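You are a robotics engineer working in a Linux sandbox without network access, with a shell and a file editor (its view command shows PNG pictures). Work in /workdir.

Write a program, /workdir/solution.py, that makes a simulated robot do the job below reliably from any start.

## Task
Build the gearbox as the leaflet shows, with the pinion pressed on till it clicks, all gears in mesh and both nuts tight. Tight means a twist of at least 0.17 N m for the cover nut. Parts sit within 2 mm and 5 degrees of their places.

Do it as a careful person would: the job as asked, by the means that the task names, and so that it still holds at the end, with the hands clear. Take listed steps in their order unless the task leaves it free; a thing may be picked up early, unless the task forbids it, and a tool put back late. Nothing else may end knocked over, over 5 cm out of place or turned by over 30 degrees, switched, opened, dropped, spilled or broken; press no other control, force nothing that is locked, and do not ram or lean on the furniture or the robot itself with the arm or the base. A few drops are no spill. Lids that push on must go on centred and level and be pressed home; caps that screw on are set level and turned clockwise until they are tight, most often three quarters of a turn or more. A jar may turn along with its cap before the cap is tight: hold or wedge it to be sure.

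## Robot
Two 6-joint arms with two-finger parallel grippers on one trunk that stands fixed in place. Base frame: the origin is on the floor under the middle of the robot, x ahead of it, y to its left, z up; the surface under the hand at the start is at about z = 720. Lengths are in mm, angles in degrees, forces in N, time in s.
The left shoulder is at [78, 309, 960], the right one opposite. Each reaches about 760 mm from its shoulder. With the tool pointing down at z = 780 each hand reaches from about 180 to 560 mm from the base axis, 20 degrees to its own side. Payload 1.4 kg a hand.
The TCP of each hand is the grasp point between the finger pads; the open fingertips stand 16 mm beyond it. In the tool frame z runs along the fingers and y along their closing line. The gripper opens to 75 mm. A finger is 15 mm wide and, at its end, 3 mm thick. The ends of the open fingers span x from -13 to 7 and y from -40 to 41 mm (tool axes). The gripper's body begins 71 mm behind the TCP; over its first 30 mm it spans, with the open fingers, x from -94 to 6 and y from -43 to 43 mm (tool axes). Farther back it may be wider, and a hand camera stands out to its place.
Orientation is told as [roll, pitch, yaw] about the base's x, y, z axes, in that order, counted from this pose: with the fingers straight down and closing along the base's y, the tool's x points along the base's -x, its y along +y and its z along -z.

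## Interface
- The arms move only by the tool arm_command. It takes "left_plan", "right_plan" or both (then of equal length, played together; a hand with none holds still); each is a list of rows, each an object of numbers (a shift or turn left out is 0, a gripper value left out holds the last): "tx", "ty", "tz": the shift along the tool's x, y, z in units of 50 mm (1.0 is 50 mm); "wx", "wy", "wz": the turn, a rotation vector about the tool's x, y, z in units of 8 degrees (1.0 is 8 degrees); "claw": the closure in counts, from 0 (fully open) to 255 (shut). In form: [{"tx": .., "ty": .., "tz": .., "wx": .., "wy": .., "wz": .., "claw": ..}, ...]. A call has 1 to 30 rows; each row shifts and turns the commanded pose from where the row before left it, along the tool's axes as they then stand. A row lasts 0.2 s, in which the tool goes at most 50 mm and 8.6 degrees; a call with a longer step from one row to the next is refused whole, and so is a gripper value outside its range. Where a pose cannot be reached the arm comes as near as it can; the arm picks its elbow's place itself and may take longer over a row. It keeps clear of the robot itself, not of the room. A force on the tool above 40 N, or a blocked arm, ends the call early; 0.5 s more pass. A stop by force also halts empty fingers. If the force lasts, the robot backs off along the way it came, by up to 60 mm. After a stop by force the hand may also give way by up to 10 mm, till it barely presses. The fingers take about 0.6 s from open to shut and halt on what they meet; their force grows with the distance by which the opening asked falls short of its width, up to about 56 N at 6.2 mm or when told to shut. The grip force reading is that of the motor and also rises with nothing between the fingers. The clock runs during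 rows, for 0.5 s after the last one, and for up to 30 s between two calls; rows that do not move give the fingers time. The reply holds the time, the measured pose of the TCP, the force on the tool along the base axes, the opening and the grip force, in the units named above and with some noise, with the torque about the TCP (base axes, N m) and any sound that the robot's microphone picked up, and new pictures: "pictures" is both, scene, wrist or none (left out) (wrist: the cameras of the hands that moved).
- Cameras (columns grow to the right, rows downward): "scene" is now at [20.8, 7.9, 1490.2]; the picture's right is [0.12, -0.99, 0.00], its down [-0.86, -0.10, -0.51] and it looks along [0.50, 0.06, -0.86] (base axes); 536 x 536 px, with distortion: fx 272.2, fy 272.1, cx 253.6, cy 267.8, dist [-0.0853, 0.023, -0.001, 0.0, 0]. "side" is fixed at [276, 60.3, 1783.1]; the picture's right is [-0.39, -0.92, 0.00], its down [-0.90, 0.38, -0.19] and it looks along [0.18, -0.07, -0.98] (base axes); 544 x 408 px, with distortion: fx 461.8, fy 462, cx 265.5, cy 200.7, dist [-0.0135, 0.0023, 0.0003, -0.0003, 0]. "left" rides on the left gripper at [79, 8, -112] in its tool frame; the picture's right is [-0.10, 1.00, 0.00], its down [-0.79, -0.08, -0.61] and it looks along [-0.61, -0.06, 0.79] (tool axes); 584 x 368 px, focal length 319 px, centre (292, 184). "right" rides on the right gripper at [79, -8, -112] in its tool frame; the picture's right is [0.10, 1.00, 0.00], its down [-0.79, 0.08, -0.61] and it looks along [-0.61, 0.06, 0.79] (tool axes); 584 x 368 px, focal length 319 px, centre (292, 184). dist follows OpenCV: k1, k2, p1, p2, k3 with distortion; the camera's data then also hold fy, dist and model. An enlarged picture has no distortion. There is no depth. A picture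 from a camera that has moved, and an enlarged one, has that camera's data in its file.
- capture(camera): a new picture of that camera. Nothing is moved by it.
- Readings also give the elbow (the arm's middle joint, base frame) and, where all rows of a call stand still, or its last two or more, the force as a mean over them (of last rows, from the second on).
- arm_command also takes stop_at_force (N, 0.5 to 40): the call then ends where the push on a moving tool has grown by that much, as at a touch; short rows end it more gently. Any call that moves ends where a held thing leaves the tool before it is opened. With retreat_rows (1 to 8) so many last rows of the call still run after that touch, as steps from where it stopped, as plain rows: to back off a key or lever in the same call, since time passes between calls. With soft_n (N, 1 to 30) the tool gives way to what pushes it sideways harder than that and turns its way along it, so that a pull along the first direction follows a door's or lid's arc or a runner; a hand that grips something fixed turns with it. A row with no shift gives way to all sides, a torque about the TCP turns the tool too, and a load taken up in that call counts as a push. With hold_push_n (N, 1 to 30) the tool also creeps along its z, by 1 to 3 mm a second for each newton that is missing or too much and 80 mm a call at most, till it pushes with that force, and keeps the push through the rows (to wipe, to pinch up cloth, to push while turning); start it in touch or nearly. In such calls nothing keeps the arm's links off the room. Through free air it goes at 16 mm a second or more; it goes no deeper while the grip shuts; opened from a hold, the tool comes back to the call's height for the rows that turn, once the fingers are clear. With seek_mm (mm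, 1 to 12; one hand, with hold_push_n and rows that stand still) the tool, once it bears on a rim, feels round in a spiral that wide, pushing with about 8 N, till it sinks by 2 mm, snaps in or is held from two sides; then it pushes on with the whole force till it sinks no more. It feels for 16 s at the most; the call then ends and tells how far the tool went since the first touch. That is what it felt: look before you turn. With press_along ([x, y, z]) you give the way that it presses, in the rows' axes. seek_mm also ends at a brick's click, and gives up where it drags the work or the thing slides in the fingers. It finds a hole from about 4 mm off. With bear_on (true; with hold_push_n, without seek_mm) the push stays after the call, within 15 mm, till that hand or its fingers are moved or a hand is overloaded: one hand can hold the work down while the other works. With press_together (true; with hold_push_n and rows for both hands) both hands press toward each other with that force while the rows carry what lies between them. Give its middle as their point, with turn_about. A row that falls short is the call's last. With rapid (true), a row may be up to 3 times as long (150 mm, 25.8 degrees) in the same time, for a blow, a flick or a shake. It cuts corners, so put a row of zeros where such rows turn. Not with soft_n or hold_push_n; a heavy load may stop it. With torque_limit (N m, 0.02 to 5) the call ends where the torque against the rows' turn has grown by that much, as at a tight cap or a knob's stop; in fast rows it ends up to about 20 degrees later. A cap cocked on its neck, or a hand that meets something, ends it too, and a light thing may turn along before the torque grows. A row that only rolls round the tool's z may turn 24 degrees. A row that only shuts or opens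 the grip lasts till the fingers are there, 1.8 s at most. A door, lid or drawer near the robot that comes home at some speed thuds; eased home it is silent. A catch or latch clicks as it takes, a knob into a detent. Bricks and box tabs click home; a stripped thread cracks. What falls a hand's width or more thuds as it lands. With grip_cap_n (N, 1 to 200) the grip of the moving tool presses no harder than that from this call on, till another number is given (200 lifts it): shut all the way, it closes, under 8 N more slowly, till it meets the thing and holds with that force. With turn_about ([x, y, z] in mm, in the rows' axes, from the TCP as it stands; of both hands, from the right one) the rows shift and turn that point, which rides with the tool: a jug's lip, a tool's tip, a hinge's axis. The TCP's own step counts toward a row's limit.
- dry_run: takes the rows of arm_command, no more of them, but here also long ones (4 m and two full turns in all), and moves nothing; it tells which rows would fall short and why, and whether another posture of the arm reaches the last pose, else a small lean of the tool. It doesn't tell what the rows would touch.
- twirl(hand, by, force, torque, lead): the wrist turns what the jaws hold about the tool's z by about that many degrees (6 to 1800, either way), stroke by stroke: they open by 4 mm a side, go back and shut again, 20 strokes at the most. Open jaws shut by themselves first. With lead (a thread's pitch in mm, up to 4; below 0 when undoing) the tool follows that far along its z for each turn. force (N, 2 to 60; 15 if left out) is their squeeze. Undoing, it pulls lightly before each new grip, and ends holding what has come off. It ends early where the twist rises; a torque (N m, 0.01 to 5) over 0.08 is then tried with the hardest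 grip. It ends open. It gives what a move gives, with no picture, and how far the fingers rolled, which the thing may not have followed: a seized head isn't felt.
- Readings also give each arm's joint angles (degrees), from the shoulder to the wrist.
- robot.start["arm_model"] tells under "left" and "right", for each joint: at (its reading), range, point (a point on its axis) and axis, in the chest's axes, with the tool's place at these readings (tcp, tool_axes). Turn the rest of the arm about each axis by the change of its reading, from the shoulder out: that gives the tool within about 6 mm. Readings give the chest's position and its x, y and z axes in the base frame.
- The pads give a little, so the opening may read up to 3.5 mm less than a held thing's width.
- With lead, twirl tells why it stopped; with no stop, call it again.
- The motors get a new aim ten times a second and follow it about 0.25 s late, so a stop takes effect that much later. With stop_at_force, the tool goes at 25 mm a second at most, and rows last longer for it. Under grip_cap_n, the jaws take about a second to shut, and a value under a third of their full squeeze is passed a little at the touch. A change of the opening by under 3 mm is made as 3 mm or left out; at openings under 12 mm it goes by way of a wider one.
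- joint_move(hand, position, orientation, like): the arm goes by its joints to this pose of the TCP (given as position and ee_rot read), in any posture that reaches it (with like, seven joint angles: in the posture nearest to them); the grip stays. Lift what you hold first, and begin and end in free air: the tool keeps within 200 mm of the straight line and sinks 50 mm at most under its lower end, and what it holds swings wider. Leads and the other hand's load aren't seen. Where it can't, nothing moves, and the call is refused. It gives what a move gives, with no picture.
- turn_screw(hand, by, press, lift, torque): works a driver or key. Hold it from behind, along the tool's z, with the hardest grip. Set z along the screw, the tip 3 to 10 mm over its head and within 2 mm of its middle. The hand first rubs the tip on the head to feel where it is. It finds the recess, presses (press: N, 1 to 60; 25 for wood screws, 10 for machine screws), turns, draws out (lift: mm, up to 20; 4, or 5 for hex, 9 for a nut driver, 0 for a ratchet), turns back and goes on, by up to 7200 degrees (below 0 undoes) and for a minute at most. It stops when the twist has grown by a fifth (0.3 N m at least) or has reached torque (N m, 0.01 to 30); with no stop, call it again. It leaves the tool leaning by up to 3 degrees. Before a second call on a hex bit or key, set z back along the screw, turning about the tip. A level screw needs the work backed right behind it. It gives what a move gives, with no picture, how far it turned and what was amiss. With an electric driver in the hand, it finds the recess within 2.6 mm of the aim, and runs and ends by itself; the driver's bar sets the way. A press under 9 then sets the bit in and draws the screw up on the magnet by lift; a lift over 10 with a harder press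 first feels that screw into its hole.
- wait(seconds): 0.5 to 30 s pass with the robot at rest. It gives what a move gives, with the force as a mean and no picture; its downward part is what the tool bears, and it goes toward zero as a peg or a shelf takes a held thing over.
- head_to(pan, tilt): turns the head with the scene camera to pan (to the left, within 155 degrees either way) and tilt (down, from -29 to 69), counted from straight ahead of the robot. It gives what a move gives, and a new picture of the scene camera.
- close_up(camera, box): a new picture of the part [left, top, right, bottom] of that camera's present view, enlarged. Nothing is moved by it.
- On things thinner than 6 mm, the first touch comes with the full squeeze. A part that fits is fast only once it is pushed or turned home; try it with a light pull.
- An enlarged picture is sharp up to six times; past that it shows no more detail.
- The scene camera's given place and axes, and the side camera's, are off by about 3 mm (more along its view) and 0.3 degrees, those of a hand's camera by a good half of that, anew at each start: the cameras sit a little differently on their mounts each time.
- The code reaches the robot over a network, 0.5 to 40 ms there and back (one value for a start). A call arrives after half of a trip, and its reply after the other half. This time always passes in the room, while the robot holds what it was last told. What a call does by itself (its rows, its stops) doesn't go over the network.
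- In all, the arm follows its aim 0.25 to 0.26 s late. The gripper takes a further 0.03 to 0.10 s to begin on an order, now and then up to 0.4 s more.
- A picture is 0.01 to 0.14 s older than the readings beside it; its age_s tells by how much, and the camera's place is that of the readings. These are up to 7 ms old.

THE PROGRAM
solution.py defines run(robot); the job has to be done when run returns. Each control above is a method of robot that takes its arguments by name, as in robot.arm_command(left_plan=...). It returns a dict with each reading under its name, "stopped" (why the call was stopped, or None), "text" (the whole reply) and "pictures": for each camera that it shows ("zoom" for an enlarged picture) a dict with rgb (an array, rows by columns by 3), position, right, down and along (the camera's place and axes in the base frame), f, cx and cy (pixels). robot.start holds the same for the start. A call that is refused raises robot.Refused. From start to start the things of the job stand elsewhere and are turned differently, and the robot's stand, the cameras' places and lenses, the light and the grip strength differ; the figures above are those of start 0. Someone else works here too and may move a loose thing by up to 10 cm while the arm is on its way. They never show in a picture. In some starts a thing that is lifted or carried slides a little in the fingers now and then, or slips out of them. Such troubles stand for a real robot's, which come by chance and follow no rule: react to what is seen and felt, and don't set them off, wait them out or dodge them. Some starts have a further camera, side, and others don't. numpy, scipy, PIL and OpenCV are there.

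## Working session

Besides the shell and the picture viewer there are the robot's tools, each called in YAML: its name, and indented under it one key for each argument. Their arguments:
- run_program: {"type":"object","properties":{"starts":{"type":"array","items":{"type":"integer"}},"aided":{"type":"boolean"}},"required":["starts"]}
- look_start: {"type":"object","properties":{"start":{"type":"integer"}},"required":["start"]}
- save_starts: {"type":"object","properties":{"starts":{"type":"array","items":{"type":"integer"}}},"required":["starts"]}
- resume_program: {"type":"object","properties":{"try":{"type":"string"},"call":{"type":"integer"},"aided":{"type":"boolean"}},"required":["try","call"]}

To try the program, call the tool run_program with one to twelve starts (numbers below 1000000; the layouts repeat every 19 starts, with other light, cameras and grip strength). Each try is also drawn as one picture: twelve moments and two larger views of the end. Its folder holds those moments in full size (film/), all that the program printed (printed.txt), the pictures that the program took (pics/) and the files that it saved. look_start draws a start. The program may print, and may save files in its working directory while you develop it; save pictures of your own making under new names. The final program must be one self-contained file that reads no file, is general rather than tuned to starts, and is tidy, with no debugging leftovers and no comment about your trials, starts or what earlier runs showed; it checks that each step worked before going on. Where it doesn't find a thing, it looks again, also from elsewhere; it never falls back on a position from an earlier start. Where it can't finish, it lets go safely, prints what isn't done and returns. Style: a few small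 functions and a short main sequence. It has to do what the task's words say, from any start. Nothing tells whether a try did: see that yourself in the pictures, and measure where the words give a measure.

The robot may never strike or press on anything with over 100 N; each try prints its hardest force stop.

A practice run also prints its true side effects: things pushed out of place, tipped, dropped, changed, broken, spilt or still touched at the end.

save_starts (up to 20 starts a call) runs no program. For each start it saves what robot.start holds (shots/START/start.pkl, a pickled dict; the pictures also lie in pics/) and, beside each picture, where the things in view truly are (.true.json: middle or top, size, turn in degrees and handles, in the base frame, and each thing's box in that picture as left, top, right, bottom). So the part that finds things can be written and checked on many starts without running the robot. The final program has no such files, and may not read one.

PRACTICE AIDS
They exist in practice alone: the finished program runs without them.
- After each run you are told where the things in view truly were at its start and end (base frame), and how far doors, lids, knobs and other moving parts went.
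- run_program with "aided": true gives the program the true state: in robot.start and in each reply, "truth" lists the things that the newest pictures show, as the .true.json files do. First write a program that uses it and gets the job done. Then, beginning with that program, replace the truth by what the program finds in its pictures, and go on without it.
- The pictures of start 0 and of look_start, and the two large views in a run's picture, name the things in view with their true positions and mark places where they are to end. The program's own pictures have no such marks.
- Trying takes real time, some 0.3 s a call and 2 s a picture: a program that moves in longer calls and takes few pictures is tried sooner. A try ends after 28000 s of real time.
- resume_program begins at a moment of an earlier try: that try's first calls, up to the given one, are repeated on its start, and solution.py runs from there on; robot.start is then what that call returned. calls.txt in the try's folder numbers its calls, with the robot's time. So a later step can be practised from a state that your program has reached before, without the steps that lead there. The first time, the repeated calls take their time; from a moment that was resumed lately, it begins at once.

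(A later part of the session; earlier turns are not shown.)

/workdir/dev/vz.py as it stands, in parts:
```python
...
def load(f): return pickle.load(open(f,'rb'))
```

```bash
cd /workdir; ls runs | tail -8; grep -n -i "landing\|seek_fallen\|Setback" runs/037_start18/dev.log | head -40; cat dev/devtail.py
```

```text
036_start2
036_start5
036_start6
037_start13
037_start14
037_start16
037_start18
037_start8
44:SETBACK in put_on the pinion is no longer in the fingers
52:    landings [array([ 8.24, 80.03, 40.  ]), array([ 62.61, 167.93,   6.  ])]
93:SETBACK in put_on the pinion is no longer in the fingers
101:    landings [array([-16.56,  56.16,  40.  ]), array([-0.6 , 46.71, 40.  ]), array([-37.19,  90.62,  15.  ]), array([ 0.91, 13.9 , 40.  ]), array([-37.46,  -0.16,  36.  ]), array([  2.82, -19.59,  40.  ]), array([ 14.19, -29.87,  40.  ]), array([ -18.58, -106.74,   40.  ]), array([ -58.18, -116.93,    6.  ]), array([ 62.61, 167.92,   6.  ])]
121:SETBACK in pick the pinion is not where it was
128:    landings [array([-16.43,  56.25,  40.  ]), array([-37.12,  90.08,  15.  ]), array([-0.66, 46.66, 40.  ]), array([-37.45,  -0.18,  36.  ]), array([ 0.85, 13.91, 40.  ]), array([  2.85, -19.56,  40.  ]), array([ 14.13, -29.98,  40.  ]), array([ -0.82, -93.11,  40.  ]), array([ -18.75, -107.37,   40.  ]), array([ -58.16, -116.9 ,    6.  ]), array([ 62.61, 167.84,   6.  ])]
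178:SETBACK in pick the pinion is not where it was
185:    landings [array([-16.39,  55.95,  40.  ]), array([-37.18,  90.79,  15.  ]), array([-0.64, 46.62, 40.  ]), array([-37.46,  -0.13,  36.  ]), array([ 0.98, 13.98, 40.  ]), array([  2.83, -19.55,  40.  ]), array([ 14.22, -30.32,  40.  ]), array([ -18.36, -106.67,   40.  ]), array([ -58.2 , -116.88,    6.  ]), array([ 62.69, 167.96,   6.  ])]
205:SETBACK in fetch no hand can bring the pinion to its place
211:    landings [array([-37.21,  90.83,  15.  ]), array([-16.24,  56.46,  40.  ]), array([-0.7 , 46.59, 40.  ]), array([ 0.96, 13.96, 40.  ]), array([-37.46,  -0.33,  36.  ]), array([  2.8 , -19.62,  40.  ]), array([ 14.19, -30.43,  40.  ]), array([ -18.07, -106.92,   40.  ]), array([ -58.18, -116.86,    6.  ]), array([ 62.7 , 167.93,   6.  ])]
239:SETBACK in pick the pinion is not where it was
246:    landings [array([-16.36,  56.94,  40.  ]), array([-37.16,  90.73,  15.  ]), array([-0.65, 46.6 , 40.  ]), array([-37.45,  -0.17,  36.  ]), array([ 0.94, 14.01, 40.  ]), array([  2.83, -19.47,  40.  ]), array([ 14.21, -30.11,  40.  ]), array([ -18.36, -106.55,   40.  ]), array([ -58.17, -116.84,    6.  ]), array([ 62.69, 167.92,   6.  ])]
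266:SETBACK in fetch no hand can bring the pinion to its place
272:    landings [array([-37.15,  90.83,  15.  ]), array([-16.53,  56.66,  40.  ]), array([-0.67, 46.58, 40.  ]), array([ 0.98, 14.03, 40.  ]), array([-37.44,  -0.33,  36.  ]), array([  2.82, -19.57,  40.  ]), array([ 14.2 , -30.16,  40.  ]), array([ -18.51, -106.75,   40.  ]), array([ -58.21, -116.95,    6.  ]), array([ 62.66, 167.92,   6.  ])]
284:SETBACK in fetch no hand can bring the pinion to its place
290:    landings [array([-37.16,  91.29,  15.  ]), array([-16.66,  56.14,  40.  ]), array([-0.71, 46.6 , 40.  ]), array([ 1.02, 14.04, 40.  ]), array([-37.48,  -0.27,  36.  ]), array([  2.81, -19.65,  40.  ]), array([ 14.22, -30.06,  40.  ]), array([ -18.18, -106.74,   40.  ]), array([ -58.21, -116.91,    6.  ]), array([ 62.73, 167.91,   6.  ])]
342:SETBACK in pick the pinion is not where it was
349:    landings [array([-16.48,  55.88,  40.  ]), array([-37.16,  90.86,  15.  ]), array([-0.59, 46.77, 40.  ]), array([ 0.93, 13.94, 40.  ]), array([-37.47,  -0.13,  36.  ]), array([  2.84, -19.62,  40.  ]), array([ 14.2 , -30.21,  40.  ]), array([ -18.17, -106.51,   40.  ]), array([ -58.18, -116.83,    6.  ]), array([ 62.67, 167.86,   6.  ])]
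401:SETBACK in pick the pinion is not where it was
402:SETBACK in build_in the pinion could not be built in
435:SETBACK in put_on the axle is no longer in the fingers
444:    landings [array([11.4 , 31.99, 40.  ]), array([-112.73,  103.54,    6.  ])]
512:    landings [array([-80.24, -26.4 ,   6.  ]), array([-112.55,  103.69,    6.  ])]
680:SETBACK in enter the axle does not find its hole
826:SETBACK in enter the axle does not find its hole
846:    landings [array([-73.5 , -32.14,   6.  ]), array([-112.78,  103.43,    6.  ])]
942:SETBACK in lower the axle does not go down
950:SETBACK in offer the hand camera cannot make out the board
1036:SETBACK in put_on the axle is no longer in the fingers
1045:    landings [array([ 14.07, -10.71,  40.  ]), array([-113.51,   56.4 ,    6.  ])]
1100:    landings [array([-81.1 , -11.14,   6.  ]), array([-113.44,   56.45,    6.  ])]
1161:SETBACK in lower the axle does not go down
1196:SETBACK in lower the axle does not go down
1216:    landings [array([-80.72, -11.61,   6.  ]), array([-113.51,   56.45,    6.  ])]
1344:SETBACK in lower the axle does not go down
1384:SETBACK in lower the axle does not go down
1422:SETBACK in lower the axle does not go down
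1442:    landings [array([-80.57, -12.78,   6.  ]), array([-113.46,   56.46,    6.  ])]
1460:SETBACK in pick the axle is not where it was
1467:    landings [array([-113.27,  -28.16,    6.  ]), array([-109.66,  -39.91,    6.  ]), array([-113.5 ,   56.43,    6.  ])]


# ================================================================ development hooks
import pickle, time, os
np.set_printoptions(precision=2, suppress=True, linewidth=200)
LOGF = None
def log(*a):
    global LOGF
    LOGF = LOGF or open('dev.log', 'w')
    print(*a, file=LOGF, flush=True)
class Proxy:
    def __init__(s, robot, n=0):
        s._r = robot; s.start = robot.start; s.Refused = robot.Refused; s.n = n; s.calls = []; s.time = 0; s.truth = {}
    def __getattr__(s, name):
        f = getattr(s._r, name)
        def call(**k):
            r = f(**k); s.n += 1; s.time = r.get('time', s.time)
            s.calls.append((s.n, name, k, {a: b for a, b in r.items() if a != 'pictures'}))
            if r.get('truth'): s.truth = r['truth']
            return r
        return call
def overlay(sight, markss, k=1.5, cols=((0,255,0),(255,0,255),(0,255,255),(255,255,0))):
    im = cv2.resize(np.uint8(sight.image), None, fx=k, fy=k, interpolation=cv2.INTER_CUBIC)
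    for i, m in enumerate(markss):
        for u in sight.pixels(m[:, :3]):
            cv2.circle(im, tuple(np.int32(((u+.5)*k-.5)*8)), 4, cols[min(i, 3)], -1, cv2.LINE_AA, 3)
    return im
def hook(cls, name):
    f = getattr(cls, name)
    def deco(g):
        setattr(cls, name, lambda self, *a, **k: g(f, self, *a, **k))
    return deco
def stamp(r): return '[%d %.0f]' % (r.n, r.time)
def state(b):
    return dict(work=b.work, housing=b.housing.pose, parts=[{k: v for k, v in p.__dict__.items() if k in ('pose', 'placed', 'stand', 'fast', 'failed', 'waited_at', 'up', 'fallen')} for p in b.parts],
                arms=[dict({k: v for k, v in a.__dict__.items() if k not in ('robot', 'load', 'reply')}, load=b.parts.index(a.load) if a.load else None) for a in b.arms])
def pack(x): return (np.uint8(x.image), x.camera, x.focal, x.centre, x.free)
def unpack(x):
    s = Sight(dict(rgb=x[0], f=x[2], cx=x[3][0] + .5, cy=x[3][1] + .5), x[1]); s.free = x[4]; return s
def save(b, tag):
    os.makedirs('st', exist_ok=True); pickle.dump(dict(state(b), before=[pack(x) for x in b.undone[0].before] if tag != 'build_in' else []), open('st/%s_%d.pkl' % (tag, b.robot.n), 'wb')); log(stamp(b.robot), 'STATE', tag)
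def restore(robot, f):
    s = pickle.load(open(f, 'rb')); b = Bench.__new__(Bench); r = Proxy(robot, int(f[:-4].split('_')[-1]))
    r.start = pickle.load(open(os.path.dirname(f) + '/start.pkl', 'rb')); Bench.__init__(b, r)
    os.makedirs('st', exist_ok=True); pickle.dump(r.start, open('st/start.pkl', 'wb'))
    b.work = s['work']; b.housing.pose = s['housing']
    for p, d in zip(b.parts, s['parts']): p.__dict__.update(d, before=[unpack(x) for x in s.get('before', [])])
    for a, d in zip(b.arms, s['arms']): a.__dict__.update({k: v for k, v in d.items() if k != 'friction'}); a.load = None if d['load'] is None else b.parts[d['load']]
    for a in b.arms: a.taken_at = np.eye(4) if a.taken_at is None else a.taken_at
    return b
def begin(robot):
    os.makedirs('st', exist_ok=True); pickle.dump(dict(robot.start), open('st/start.pkl', 'wb'))
    return Bench(Proxy(robot))
def finish(b):
    pickle.dump(b.robot.calls, open('calls.pkl', 'wb')); pickle.dump(MOVES, open('moves.pkl', 'wb'))
def snap(b, sight, part=None, tag=''):
    os.makedirs('ov', exist_ok=True)
    ms = [np.vstack([sight.marks(x, b.bodies) for x in (b.board, b.housing)])] + ([sight.marks(part, b.bodies)] if part else [])
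    cv2.imwrite('ov/%03d%s.jpg' % (b.robot.n, tag), overlay(sight, ms)[..., ::-1])
MOVES = []
@hook(Bench, 'align')
def _(f, b, sight, pivot, doubt):
    r = f(b, sight, pivot, doubt); b.lastfit = r; b.fits = getattr(b, 'fits', []) + [r]; return r
@hook(Bench, 'look')
def _(f, b, arm):
    before = arm.pose; st = state(b); b.fits = []; s = f(b, arm); d = untwist(arm.pose @ inv(before)); d[:3] = apply(arm.pose, TIP) - apply(before, TIP)
    log(stamp(b.robot), 'look', arm.side[0], 'q' + '/'.join('%.2f' % x.quality for x in b.fits), 'sd%.2f' % norm(b.lastfit.spread[:3]), 'corr', d, 'tip', apply(arm.pose, TIP), *(['load', untwist(arm.pose @ arm.hold)] if arm.load else []))
    os.makedirs('lk', exist_ok=True); pickle.dump((st, arm.side, np.uint8(s.image), s.focal, s.centre, state(b)), open('lk/%03d.pkl' % b.robot.n, 'wb'))
    snap(b, s, arm.load); return s
@hook(Sight, 'find')
def _(f, s, *a):
    r = f(s, *a); Sight.last = r; return r
@hook(Sight, 'fit')
def _(f, s, *a):
    r = f(s, *a); Sight.lastfit = r; return r
@hook(Bench, 'refind')
def _(f, b, sight, part, *a):
    askew = part.askew; r = f(b, sight, part, *a); q = Sight.lastfit._replace(pose=part.pose) if askew else Sight.last
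    if sight.image.shape[1] == 584 or not r and sight.sample(sight.free, part.pose[:3, 3]): log('    refind', part.name, 'q%.2f' % q.quality, q.pose is not None and untwist(q.pose), *(['mid', part.middle, near(b, part)] if askew else []), '' if r else 'NOT THERE')
    if sight.image.shape[1] == 584: snap(b, sight, part)
    return r
@hook(Bench, 'height_of')
def _(f, b, sight, part, g):
    r = f(b, sight, part, g); log('    height', part.name, round(r, 2), near(b, part)); return r
@hook(Bench, 'seek')
def _(f, b, part, *a):
    r = f(b, part, *a); log('    seek', part.name, part.pose is not None and untwist(part.pose)); return r
@hook(Bench, 'head_sights')
def _(f, b):
    r = f(b); os.makedirs('lk', exist_ok=True); pickle.dump((state(b), [(np.uint8(x.image), x.camera, x.focal, x.centre) for x in r]), open('lk/head_%03d.pkl' % b.robot.n, 'wb')); return r
def planned(f, b, part):
    r = f(b, part); t = part.stance @ r.grip; log('=====', f.__name__, part.name, 'cost %.1f' % r.cost, r.arm.side, 'tilt %.0f' % np.degrees(np.arctan2(-t[2, 0], -t[2, 2])), 'heading %.0f' % (bearing_of(t[:3, 1]) - 90), 'at', apply(r.grip, TIP), 'open %.0f' % r.opening, 'lean %.0f' % lean_of(part.pose), 'INV' * int(part.inverted)); return r
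for n_ in ('plan', 'plan_laying_out'): hook(Bench, n_)(planned)
@hook(Bench, 'free_spot')
def _(f, b, arm):
    t = f(b, arm); log('===== spot', apply(t, TIP), 'tilt %.0f' % np.degrees(np.arctan2(-t[2, 0], -t[2, 2])), 'heading %.0f' % (bearing_of(t[:3, 1]) - 90), 'lean %.0f' % lean_of(t @ arm.hold)); return t
@hook(Bench, 'landings')
def _(f, b, part, near):
    r = f(b, part, near); log('    landings', [p for s, p in r]); return r
@hook(Bench, 'seek_fallen')
def _(f, b, part, point, sights):
    os.makedirs('fa', exist_ok=True); pickle.dump((b.parts.index(part), state(b), point, [pack(x) for x in sights], truth(b, part.name.split()[-1]), [pack(x) for x in part.before]), open('fa/%03d.pkl' % b.robot.n, 'wb'))
    r = f(b, part, point, sights); part.pose = r.pose; log('    fallen', part.name, 'q%.2f' % r.quality, apply(r.pose, [0, 0, part.height / 2]), 'axis', r.pose[:3, 2], 'lean %.0f' % lean_of(r.pose), 'true', near(b, part)); part.pose = None; return r
@hook(Bench, 'plan_strokes')
def _(f, b, part):
    r = f(b, part); log('===== strokes', r[0].side, 'tilt %.0f' % (180 - lean_of(r[1])), 'heading %.0f' % yaw_of(r[1] @ FINGERS_DOWN), r[2]); return r
def near(b, part):
    t = [x for x in truth(b, part.name.split()[-1]) if part.pose is not None]
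    return min(t, key=lambda x: norm(np.array(x[1:4]) - part.pose[:3, 3]))[1:] if t else ''
@hook(Bench, 'check_hold')
def _(f, b, sight, arm, **k):
    before, g = arm.pose @ arm.hold, arm.grasp; r = f(b, sight, arm, **k); now = arm.pose @ arm.hold; d = untwist(now @ inv(before)); d[:3] = (now - before)[:3, 3]
    b.bodies; log('    hold q%.2f/%.2f' % (r[0].quality, r[1].quality), 'SLID' if g is not arm.grasp else '', 'change', d, 'mid', apply(now, [0, 0, arm.load.height / 2])[:2], 'foot %.1f lean %.1f' % (now[2, 3], lean_of(now)), 'true', near(b, arm.load)); snap(b, sight, arm.load); return r
@hook(Bench, 'calibrate')
def _(f, b, arm):
    r = f(b, arm); log('mount', arm.side, r.quality, untwist(r.pose)); return r
@hook(Arm, 'follow')
def _(f, a, path, free=True, **k):
    m0, l0, j0, p0 = a.motors, a.lag, a.joints, a.play; r = f(a, path, free, **k)
    MOVES.append((a.robot.n, a.side, free, m0, l0, p0, np.array(path) - j0, a.motors, a.lag, a.joints - j0))
    log(stamp(a.robot), 'move n%d' % len(path), 'want', path[-1] - j0, 'err', a.joints - path[-1], 'mm', a.forward(a.joints)[0][:3, 3] - a.forward(path[-1])[0][:3, 3], *([] if free else ['lag', a.lag]), said(r))
    return r
@hook(Arm, 'set_opening')
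def _(f, a, w):
    f(a, w); r = a.reply; log(stamp(a.robot), 'open', w, '->', a.opening, r[a.side + '_grip_force'], said(r)); return r
def said(r):
    keys = ('time:', 'left_', 'right_', 'chest', 'head pan', 'left joints', 'right joints', 'stops so far')
    return ' '.join(l for l in r['text'].split('\n') if not l.startswith(keys))[:300]
def force(a):
    r = a.reply; return 'F%s T%s' % (r.get(a.side + '_mean force', r[a.side + '_force']), r[a.side + '_torque'])
@hook(Arm, 'press')
def _(f, a, push, *k, **kk):
    r = f(a, push, *k, **kk); log(stamp(a.robot), 'press', push, *k, *kk.values(), 'at', untwist(a.pose @ a.hold if a.load else a.pose @ frame(TIP) @ FINGERS_DOWN), force(a), said(r)); return r
@hook(Arm, 'lean')
def _(f, a, ch):
    r = f(a, ch)
    if np.abs(ch[1:3]).max() < .3: log(stamp(a.robot), '  lean', 'at', untwist(a.pose @ a.hold if a.load else a.pose @ frame(TIP) @ FINGERS_DOWN), force(a), said(r))
    return r
def truth(b, name=''):
    W = inv(b.work); h = [t for t in b.robot.truth if 'housing' in t['name']]
    o = np.array(h[0]['centre'][:2] + [740]) if h else b.work[:3, 3]
    return [(t['name'], *(np.array(t['centre']) - o)[:2].tolist(), t['foot_top_z'][0] - 740, t['yaw'], t['tilt']) for t in b.robot.truth if name.split()[0] in t['name'] and 'housing' not in t['name'] and 'foot_top_z' in t]
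def wrapf(name):
    f = globals()[name]
    def g(*a, **k):
        b = a[0] if isinstance(a[0], Bench) else None
        log('--', name)
        if name in ('fetch', 'put_on', 'tighten', 'recover', 'build_in'): save(b, name)
        try: r = f(*a, **k)
        except Setback as e:
            if not hasattr(e, 'told'): e.told = 1; log('SETBACK in', name, e)
            raise
        if name in ('offer', 'feel', 'meets_twist'): log('--', name, '->', r, *([force(a[0]), a[0].reply['stopped']] if name == 'meets_twist' else []))
        return r
    globals()[name] = g
for n_ in ('pick', 'offer', 'enter', 'feel', 'lower', 'release', 'put_on', 'tighten', 'recover', 'meets_twist', 'set_down', 'search', 'fetch', 'lay_out', 'peer', 'build_in'): wrapf(n_)
clean_run = run
def run(robot):
    os.makedirs('st', exist_ok=True); pickle.dump(dict(robot.start), open('st/start.pkl', 'wb')); r = Proxy(robot)
    try: clean_run(r)
    finally: pickle.dump(r.calls, open('calls.pkl', 'wb'))
def go_on(robot, f):
    b = restore(robot, f)
    if 'build_in' not in f:
        def once():
            del b.take_stock
            if 'recover' in f: raise Setback('resumed')
        b.take_stock = once
    try:
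        for p in b.parts:
            if not (p.placed and p.fast): build_in(b, p)
        for a in b.arms: b.park(a)
        print('done')
    except Setback as e: print(e)
    finally: finish(b)
```

```bash
cd /workdir/dev; cat v9.py; cat drops.py; cat x10.py | tail -12; cat ed.py; awk 'length > 130 {print FILENAME": "FNR": "length}' src/*.py | wc -l; awk 'length > 120' src/*.py | wc -l
```

```text
from u19 import *
from multiprocessing import Pool
C=pickle.load(open('/tmp/cases.pkl','rb'))+pickle.load(open('/tmp/cases2.pkl','rb'))
def one(k):
    f,t,key=C[k]
    b,part,p,S,T=fallen(f); t0=time.time(); fit=b.seek_fallen(part,p,S); c=apply(fit.pose,[0,0,part.height/2]); t1=time.time()-t0
    out='%d %s q%.2f err %.0f lean %.0f true %.0f z %.0f (%.0fs)'%(k,part.name,fit.quality,norm(c[:2]-t[1:3]),lean_of(fit.pose),t[5],c[2],t1)
    if fit.quality>.35 and part.round and '-p' in sys.argv:
        part.pose=fit.pose; part.fallen=True
        for a in b.arms: a.load=None
        t0=time.time(); pl=b.plan(part); out+=' | plan %.0f'%pl.cost
        if pl.cost>(25 if part.askew else 100):
            pl=cheapest([pl,b.plan_laying_out(part)]); tool=part.stance@pl.grip; tilt=lambda t: np.degrees(np.arctan2(-t[2,0],-t[2,2]))
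            out+=' | out %.0f %s tilt %.0f heading %.0f skew %.0f open %d (%.0fs)'%(pl.cost,pl.arm.side[0],tilt(tool),bearing_of(tool[:3,1])-90,np.degrees(np.arcsin(abs(tool[:3,1]@part.pose[:3,2]))),pl.opening,time.time()-t0)
    return out
if __name__=='__main__':
    ks=[int(a) for a in sys.argv[1:] if a.isdigit()] or [k for k in range(len(C)) if C[k][2][0]!=10]
    with Pool(2) as P:
        for o in P.imap(one,ks): print(o,flush=True)
DROPS = []
plain_offer = offer
def offer(bench, arm):
    part = arm.load; i = bench.parts.index(part)
    if i in DROPS:
        DROPS.remove(i); rng = np.random.default_rng(int(abs(bench.work[0, 3] * 7 + bench.work[1, 3] * 3)) + i + SEED + 100 * len(DROPS))
        yaws, cost = bench.setting_effort(arm, part, arm.hold); arm.rise()
        goal = seat_goal(arm, yaws[np.argmin(cost)], part.entry); goal = raised(goal, max(arm.headroom(goal), 25))
        path = arm.line(goal, 35); cut = int(np.ceil(len(path) * rng.uniform(.35, 1.0))); send = arm.send
        def opened(rows, **o):
            rows[min(cut, len(rows) - 1)]['claw'] = claw_for(part.width + 10); return send(rows, **o)
        arm.send = opened; log('DROPPING', part.name, cut, len(path))
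        try: arm.follow(path)
        finally: del arm.send
    return plain_offer(bench, arm)
def drill(robot, drops, order, seed=0):
    global SEED; SEED = seed
    b = begin(robot); b.set_up(); DROPS.extend(drops)
    try:
        for i in order:
            try: build_in(b, b.parts[i])
            except Setback as e:
                log('GAVE UP', e); print('GAVE UP', e); withdraw(b); [setattr(a, 'load', None) for a in b.arms]; p = b.parts[i]; p.pose = p.seat.copy(); p.placed = p.fast = True
        withdraw(b)
    finally: finish(b)
    return plain_offer(bench, arm)
def drill(robot, drops, order, seed=0):
    global SEED; SEED = seed
    b = begin(robot); b.set_up(); DROPS.extend(drops)
    try:
        for i in order:
            try: build_in(b, b.parts[i])
            except Setback as e:
                log('GAVE UP', e); print('GAVE UP', e); withdraw(b); [setattr(a, 'load', None) for a in b.arms]; p = b.parts[i]; p.pose = p.seat.copy(); p.placed = p.fast = True
        withdraw(b)
    finally: finish(b)
def run(robot): drill(robot, [0,0,1,2,3], range(4), 3)
def sub(f, old, new):
    s=open(f).read(); assert s.count(old)==1,(f,old,s.count(old)); open(f,'w').write(s.replace(old,new))
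def between(f, a, b, new):
    s=open(f).read(); i=s.index(a); j=s.index(b,i) if b else len(s); open(f,'w').write(s[:i]+new+s[j:])
A,B,C,D,E,F=['/workdir/dev/src/'+n+'.py' for n in ('a_geometry','b_vision','c_arm','d_bench','e_steps','f_main')]
12
35
```

```bash
cd /workdir; ls runs/037_start18 runs/037_start18/fa | head -30; python3 - <<'E'
import pickle
c=pickle.load(open('/workdir/runs/037_start18/calls.pkl','rb'))
last=None
for n,name,k,r in c:
    for t in r.get('truth') or []:
        if 'housing' in t['name']:
            v=(tuple(t['centre']),t['yaw'],t['tilt'])
            if v!=last: print(n,name,v); last=v
E
sed -n 44,100p runs/037_start18/dev.log | cut -c1-220
```

```text
runs/037_start18:
calls.pkl
calls.txt
dev.log
fa
film
film.png
lk
moves.pkl
ov
pics
printed.txt
solution.py
st

runs/037_start18/fa:
030.pkl
061.pkl
075.pkl
080.pkl
085.pkl
091.pkl
097.pkl
1081.pkl
111.pkl
117.pkl
1206.pkl
1236.pkl
125.pkl
1279.pkl
1 arm_command ((547.0, 40.0, 784.0), -90.0, 0)
48 arm_command ((543.0, 40.0, 787.0), -90.0, 5)
50 arm_command ((544.0, 40.0, 789.0), -90.0, 5)
51 arm_command ((547.0, 47.0, 789.0), -90.0, 3)
290 arm_command ((548.0, 47.0, 789.0), -90.0, 3)
295 arm_command ((547.0, 47.0, 789.0), -90.0, 3)
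647 arm_command ((545.0, 47.0, 790.0), -90.0, 4)
648 arm_command ((545.0, 47.0, 790.0), -90.0, 3)
649 arm_command ((545.0, 47.0, 790.0), -90.0, 4)
650 arm_command ((544.0, 47.0, 791.0), -90.0, 4)
652 arm_command ((547.0, 47.0, 789.0), -90.0, 3)
SETBACK in put_on the pinion is no longer in the fingers
-- recover
[21 57] STATE recover
[22 58] open 37.9 -> 38.0 0.1 
[23 62] move n20 want [-53.79 -57.84  61.07  11.26  26.65  42.49] err [ 0.96  2.14 -0.45  0.25  1.4   0.21] mm [ 1.26  1.06 -5.62] 
    refind pinion q0.00 False NOT THERE
    seek pinion False
-- search
    landings [array([ 8.24, 80.03, 40.  ]), array([ 62.61, 167.93,   6.  ])]
-- peer
[26 71] move n14 want [ 53.5   51.16 -53.33  -8.03  -6.74 -15.46] err [-0.4  -0.45  0.05  0.25  0.1  -0.44] mm [0.65 3.85 3.45] 
[27 71] look l q0.83 sd0.18 corr [ 0.56 -1.2  -0.25 -0.05 -0.12  0.25] tip [-35.49 136.35 117.06]
[28 75] move n14 want [-53.91 -52.84  53.78   7.61   5.25  15.59] err [ 0.19 -0.38  0.32 -0.51 -0.29  0.01] mm [ 1.52 -0.83 -0.24] 
[29 79] move n18 want [ 71.75  48.85 -42.98 -33.55 -13.43  -4.73] err [-0.06 -0.03 -1.63  0.93  0.05  0.34] mm [3.38 1.63 8.29] 
[30 79] look r q0.82 sd0.20 corr [ 1.91 -0.69 -1.62  0.19 -0.9   0.06] tip [-41.33 -14.16 122.23]
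    fallen pinion q0.71 [ 8.79 80.09 40.5 ] axis [0.02 0.03 1.  ] lean 2 true (8.0, 80.0, 34.0, -152.0, 5)
-- fetch
[30 79] STATE fetch
===== plan pinion cost 7.0 left tilt 25 heading -30 at [0.   0.   5.61] open 35 lean 2 
-- pick
[31 100] move n17 want [-71.5  -49.2   44.34  33.85  12.61   5.02] err [-0.19  0.37  0.44 -0.16 -0.22 -0.42] mm [-1.12  0.37 -3.12] 
[32 104] move n16 want [ 55.88  52.41 -50.15 -25.62  -6.32   7.8 ] err [-0.07 -0.22 -0.28  0.52  0.03  0.11] mm [-0.32  0.85  2.96] 
[33 104] look l q0.79 sd0.21 corr [-0.02  0.78 -0.78  0.18 -0.03 -0.1 ] tip [  8.44  81.73 116.82]
[34 106] move n5 want [ 0.09  1.92  6.41 -8.39 -0.15  0.07] err [ 0.05  0.35 -1.14  0.28  0.15  0.13] mm [ 3.5  -1.34  2.64] 
[35 106] look l q0.80 sd0.14 corr [ 0.26  0.23  0.4  -0.    0.1  -0.04] tip [12.67 78.97 76.7 ]
    refind pinion q0.64 [ 8.87 79.95 34.51 -0.   -0.   29.83] 
[36 107] move n2 want [ 0.7   0.1   4.7  -4.94  1.97 -0.22] err [-0.04  0.11  0.22 -0.14  0.18 -0.17] mm [-0.47  1.2  -1.99] 
[37 107] look l q0.80 sd0.12 corr [0.17 0.21 0.01 0.02 0.02 0.07] tip [ 8.56 81.42 53.62]
    refind pinion q0.61 [ 8.73 80.02 34.51 -0.    0.   60.35] 
[38 109] move n5 want [ 0.05  1.05  1.29 -2.55 -0.21  0.12] err [ 0.02 -0.24  0.02  0.15 -0.24  0.17] mm [-0.43 -0.94  1.89] 
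[39 110] move n1 want [ 0.    0.    0.49 -0.64  0.3  -0.16] err [ 0.05  0.07 -0.08  0.06  0.47 -0.35] mm [ 0.45  1.03 -0.26] 
[40 111] move n1 want [ 0.    0.    0.    0.   -0.32  0.35] err [ 0.    0.03  0.01 -0.21 -0.54  0.05] mm [ 0.15 -1.75  0.  ] 
[41 112] move n1 want [0.   0.   0.   0.15 0.55 0.  ] err [ 0.   -0.03  0.2  -0.19  0.3   0.3 ] mm [-0.03  0.69 -0.55] 
[42 113] move n1 want [ 0.    0.   -0.25  0.31 -0.3  -0.34] err [0.02 0.24 0.03 0.1  0.05 0.04] mm [-1.23  0.38 -2.45] 
[43 113] look l q0.78 sd0.10 corr [-0.43  0.22  0.04  0.03  0.03 -0.07] tip [ 7.03 80.6  37.68]
    refind pinion q0.57 [ 8.98 80.11 34.51 -0.    0.   29.76] 
[44 114] move n1 want [-0.09  0.04 -0.58  0.3  -0.26 -0.  ] err [-0.07  0.08  0.47 -0.21 -0.13 -0.2 ] mm [-1.7   1.   -2.92] 
[45 115] move n1 want [ 0.    0.   -0.64  0.37  0.    0.33] err [-0.13  0.2  -0.35 -0.05 -0.12  0.28] mm [1.64 0.12 0.08] 
[46 116] move n1 want [ 0.    0.    0.    0.35 -0.33 -0.47] err [-0.03  0.05 -0.2   0.28 -0.17 -0.34] mm [-0.13  0.09  0.28] 
[47 116] look l q0.77 sd0.10 corr [-0.11 -0.29 -0.11 -0.02 -0.03  0.03] tip [ 8.7  79.83 40.03]
    refind pinion q0.59 [ 9.25 79.93 34.51 -0.    0.   -1.29] 
[48 118] open 0 -> 21.1 53.6 
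[49 118] look l q0.45/0.46/0.45/0.46/0.45 sd0.15 corr [ 5.4   0.01 -3.25 -0.63 -0.01 -0.5 ] tip [10.69 75.65 38.46]
    hold q0.46/0.46  change [ 1.12  0.18  0.35  0.14  0.22 -7.81] mid [ 8.66 77.99] foot 35.0 lean 3.0 true (9.0, 78.0, 38.0, -159.0, 3)
[50 120] move n7 want [ 0.01 -1.86 -2.4   4.25  0.    0.01] err [-0.01  1.77  1.19 -2.82  0.56 -0.11] mm [  1.42   1.41 -19.47] 
-- put_on
[50 120] STATE put_on
[51 122] move n6 want [ 0.02 -3.57 -9.91 13.48  0.01  0.02] err [ 0.1  -1.02 -2.09  2.86  1.49  0.88] mm [-0.7   3.16 17.33] 
DROPPING pinion 8 10
SETBACK in put_on the pinion is no longer in the fingers
-- recover
[52 125] STATE recover
[53 126] open 37.9 -> 38.0 0.0 
[54 130] move n19 want [-55.19 -59.33  65.49   6.97  22.22  41.  ] err [ 0.05  2.41 -0.3  -0.6   1.1   0.1 ] mm [ 1.63  4.94 -7.96] 
    refind pinion q0.00 False NOT THERE
    seek pinion False
-- search
```

```bash
cd /workdir/dev; cp -r src src_v6; awk 'length > 120 {print FILENAME":"FNR": "length": "$0}' src/*.py | cut -c1-220
```

```text
src/a_geometry.py:202: 132:     marks = [strokes(a[shown], b[shown], solid.tint, np.where(front[shown] & (solid.top > solid.bottom), EITHER, solid.kind), step)]
src/a_geometry.py:212: 126:     return [rod(radius * .63, bottom, top, LIGHT, y=y, kind=EITHER), rod(radius, bottom + 3, top - 3, LIGHT, y=y, kind=SHANK)]
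src/a_geometry.py:230: 127: GRID = strokes(np.array([[x, -300, .15] for x in np.arange(-190.3, 111, 50)] + [[-190, y, .15] for y in range(-300, 301, 50)]),
src/a_geometry.py:231: 125:                np.array([[x, 300, .15] for x in np.arange(-190.3, 111, 50)] + [[110, y, .15] for y in range(-300, 301, 50)]),
src/b_vision.py:72: 126:         """Marks what looks otherwise than in an earlier picture of the same view; returns the line of sight of each patch."""
src/b_vision.py:106: 132:             score[(norm(spots[:, :3] - chosen[-1][:3], axis=1) < 3 * pitch) & (np.abs(wrap(spots[:, 3] - chosen[-1][3])) < 20)] = -1
src/b_vision.py:122: 135:     return [np.vstack(all_views) for all_views in zip(*(sight.profiles(moved(motion, marks), pivot, reach) for sight, marks in views))]
src/b_vision.py:144: 130:     """The motion that lays the marks of each view (sight, marks) on its edges; doubt is its expected size in the pivot's axes."""
src/c_arm.py:14: 137: FINGER_RIM = np.array([[7, 15.9, -35], [7, 6.9, -13.5], [7, 2.26, 12.5], [7, 0, 13.15], [-4, 0, 14.7], [-16.9, 0, .2], [-35, 1.35, -19]])
src/c_arm.py:62: 122:         self.doubt = np.diag(np.repeat([2., 5], [6, 3]) ** 2)       # covariance of these errors and of a shift of the arm
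src/c_arm.py:81: 125:         return pose, np.concatenate([np.radians(np.cross(axes, pose[..., None, :3, 3] - points)), axes], -1).swapaxes(-1, -2)
src/c_arm.py:165: 125:         rows = [dict(zip(('tx', 'ty', 'tz', 'wx', 'wy', 'wz'), map(float, step))) for step in self.steps(path)] + [{'tx': 0}]
src/c_arm.py:199: 129:         return self.command(self.motors + self.lag + np.outer(np.linspace(0, 1, int(np.abs(change).max() / .8) + 2)[1:], change))
src/d_bench.py:30: 126:         self.rest = 90 if self.slim else np.degrees(np.arctan(solids[0].bottom / self.radius))      # its lean on the bare mat
src/d_bench.py:63: 139:             ways = [upright(yaw=yaw) @ twist([0, 0, 0, lean, 0, 0]) for lean in leans for yaw in range(0, 360 if lean % 180 else 1, pitch)]
src/d_bench.py:173: 126:             places = [(lattice([MAT.x, 0, z], [MAT.half_x, MAT.half_y], 6, np.arange(0, 360, 4)), 6) for z in (part.stand, 0)]
src/d_bench.py:200: 123:             if part.pose is not None and (part.askew or not any(self.refind(sight, part, 2, .5) for sight in self.sights)):
src/d_bench.py:213: 122:         """Where something has changed since the part stood waiting, with the sights that show it; likely places first."""
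src/d_bench.py:246: 121:         poses = sorted(poses, key=lambda pose: -sights[0].sample(sights[0].changed, apply(pose, part.skin)).mean())[:120]
src/d_bench.py:251: 130:             fits = [self.match(part.solids if fine else plain, pose, sights, share * np.array(doubt), not fine) for pose in poses]
src/d_bench.py:261: 124:         fits = [self.match(plain, frame(point + 8 * ray) @ way, sights[:1], [5, 5, 0, 8, 8, 8]) for way in part.ways(leans)]
src/d_bench.py:282: 137:         now, then = (sight.fit(marks, fit.pose, np.zeros(6)).quality for sight in (sights[0], part.before[self.sights.index(sights[0])]))
src/d_bench.py:283: 129:         return fit._replace(quality=fit.quality - max(then - .7 * now, 0))      # edges that were there before are not the part's
src/d_bench.py:372: 149:                 near = (points[..., 2] < body.pose[2, 3] + body.height + 20) & (norm(points[..., :2] - body.pose[:2, 3], axis=-1) < body.radius + 30)
src/d_bench.py:411: 133:         plans, unsure = [], np.interp(lean_of(part.pose), [35, 45, 70, 75], [0, AWKWARD, AWKWARD, BLOCKED]) + BLOCKED * part.inverted
src/d_bench.py:437: 132:         return Plan(cost + AWKWARD * (part.middle[2] > part.radius + .5), arm, inv(part.stance) @ tool, part.width + 14, part.width)
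src/d_bench.py:440: 132:         """How a part is best taken from wherever it lies: square to its axis, and so that the hand can turn it the right way up."""
src/d_bench.py:442: 126:         for off, arm, tilt in product((0, -20, 20, -45, 45) + (-70, 70, 90) * (not part.slim), self.arms, TILTS + BACK_TILTS):
src/d_bench.py:461: 129:         tool = min(tools, key=lambda tool: abs(lean_of(tool @ arm.hold) - part.rest) + 100 * (apply(tool, PALM)[:, 2].min() < 5))
src/d_bench.py:466: 121:                 spots = spots[[body.distance(apply(spot, points))[:, body.sizes[:, 6] > 0].min() > 10 for spot in spots]]
src/d_bench.py:470: 130:         later = [self.effort(other, spots @ again, part.width + 14, part) + self.setting_effort(other, part, inv(seated))[1].min()
src/e_steps.py:28: 140:         poses = np.array([upright(*point[:2], CARRY, side * heading) @ hand_at([-50 - 2 * tilt, 0, 0], 0, tilt) for heading, tilt in views])
src/e_steps.py:29: 125:         costs = np.array([bench.effort(arm, poses, 75, part) + (((views - [65, 0]) / 25) ** 2).sum(1) for arm in bench.arms])
src/e_steps.py:56: 124:     """Sees anew where everything is. The head alone is not trusted with a fallen part, nor where a hand has just failed."""
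src/e_steps.py:88: 139:     arm.hold = arm.grasp = upright(y=-point[1]) @ turned(hold, point, hold[:3, 2] * [1, abs(hold[1, 2]) > .8, 1])      # the pads centre it
```

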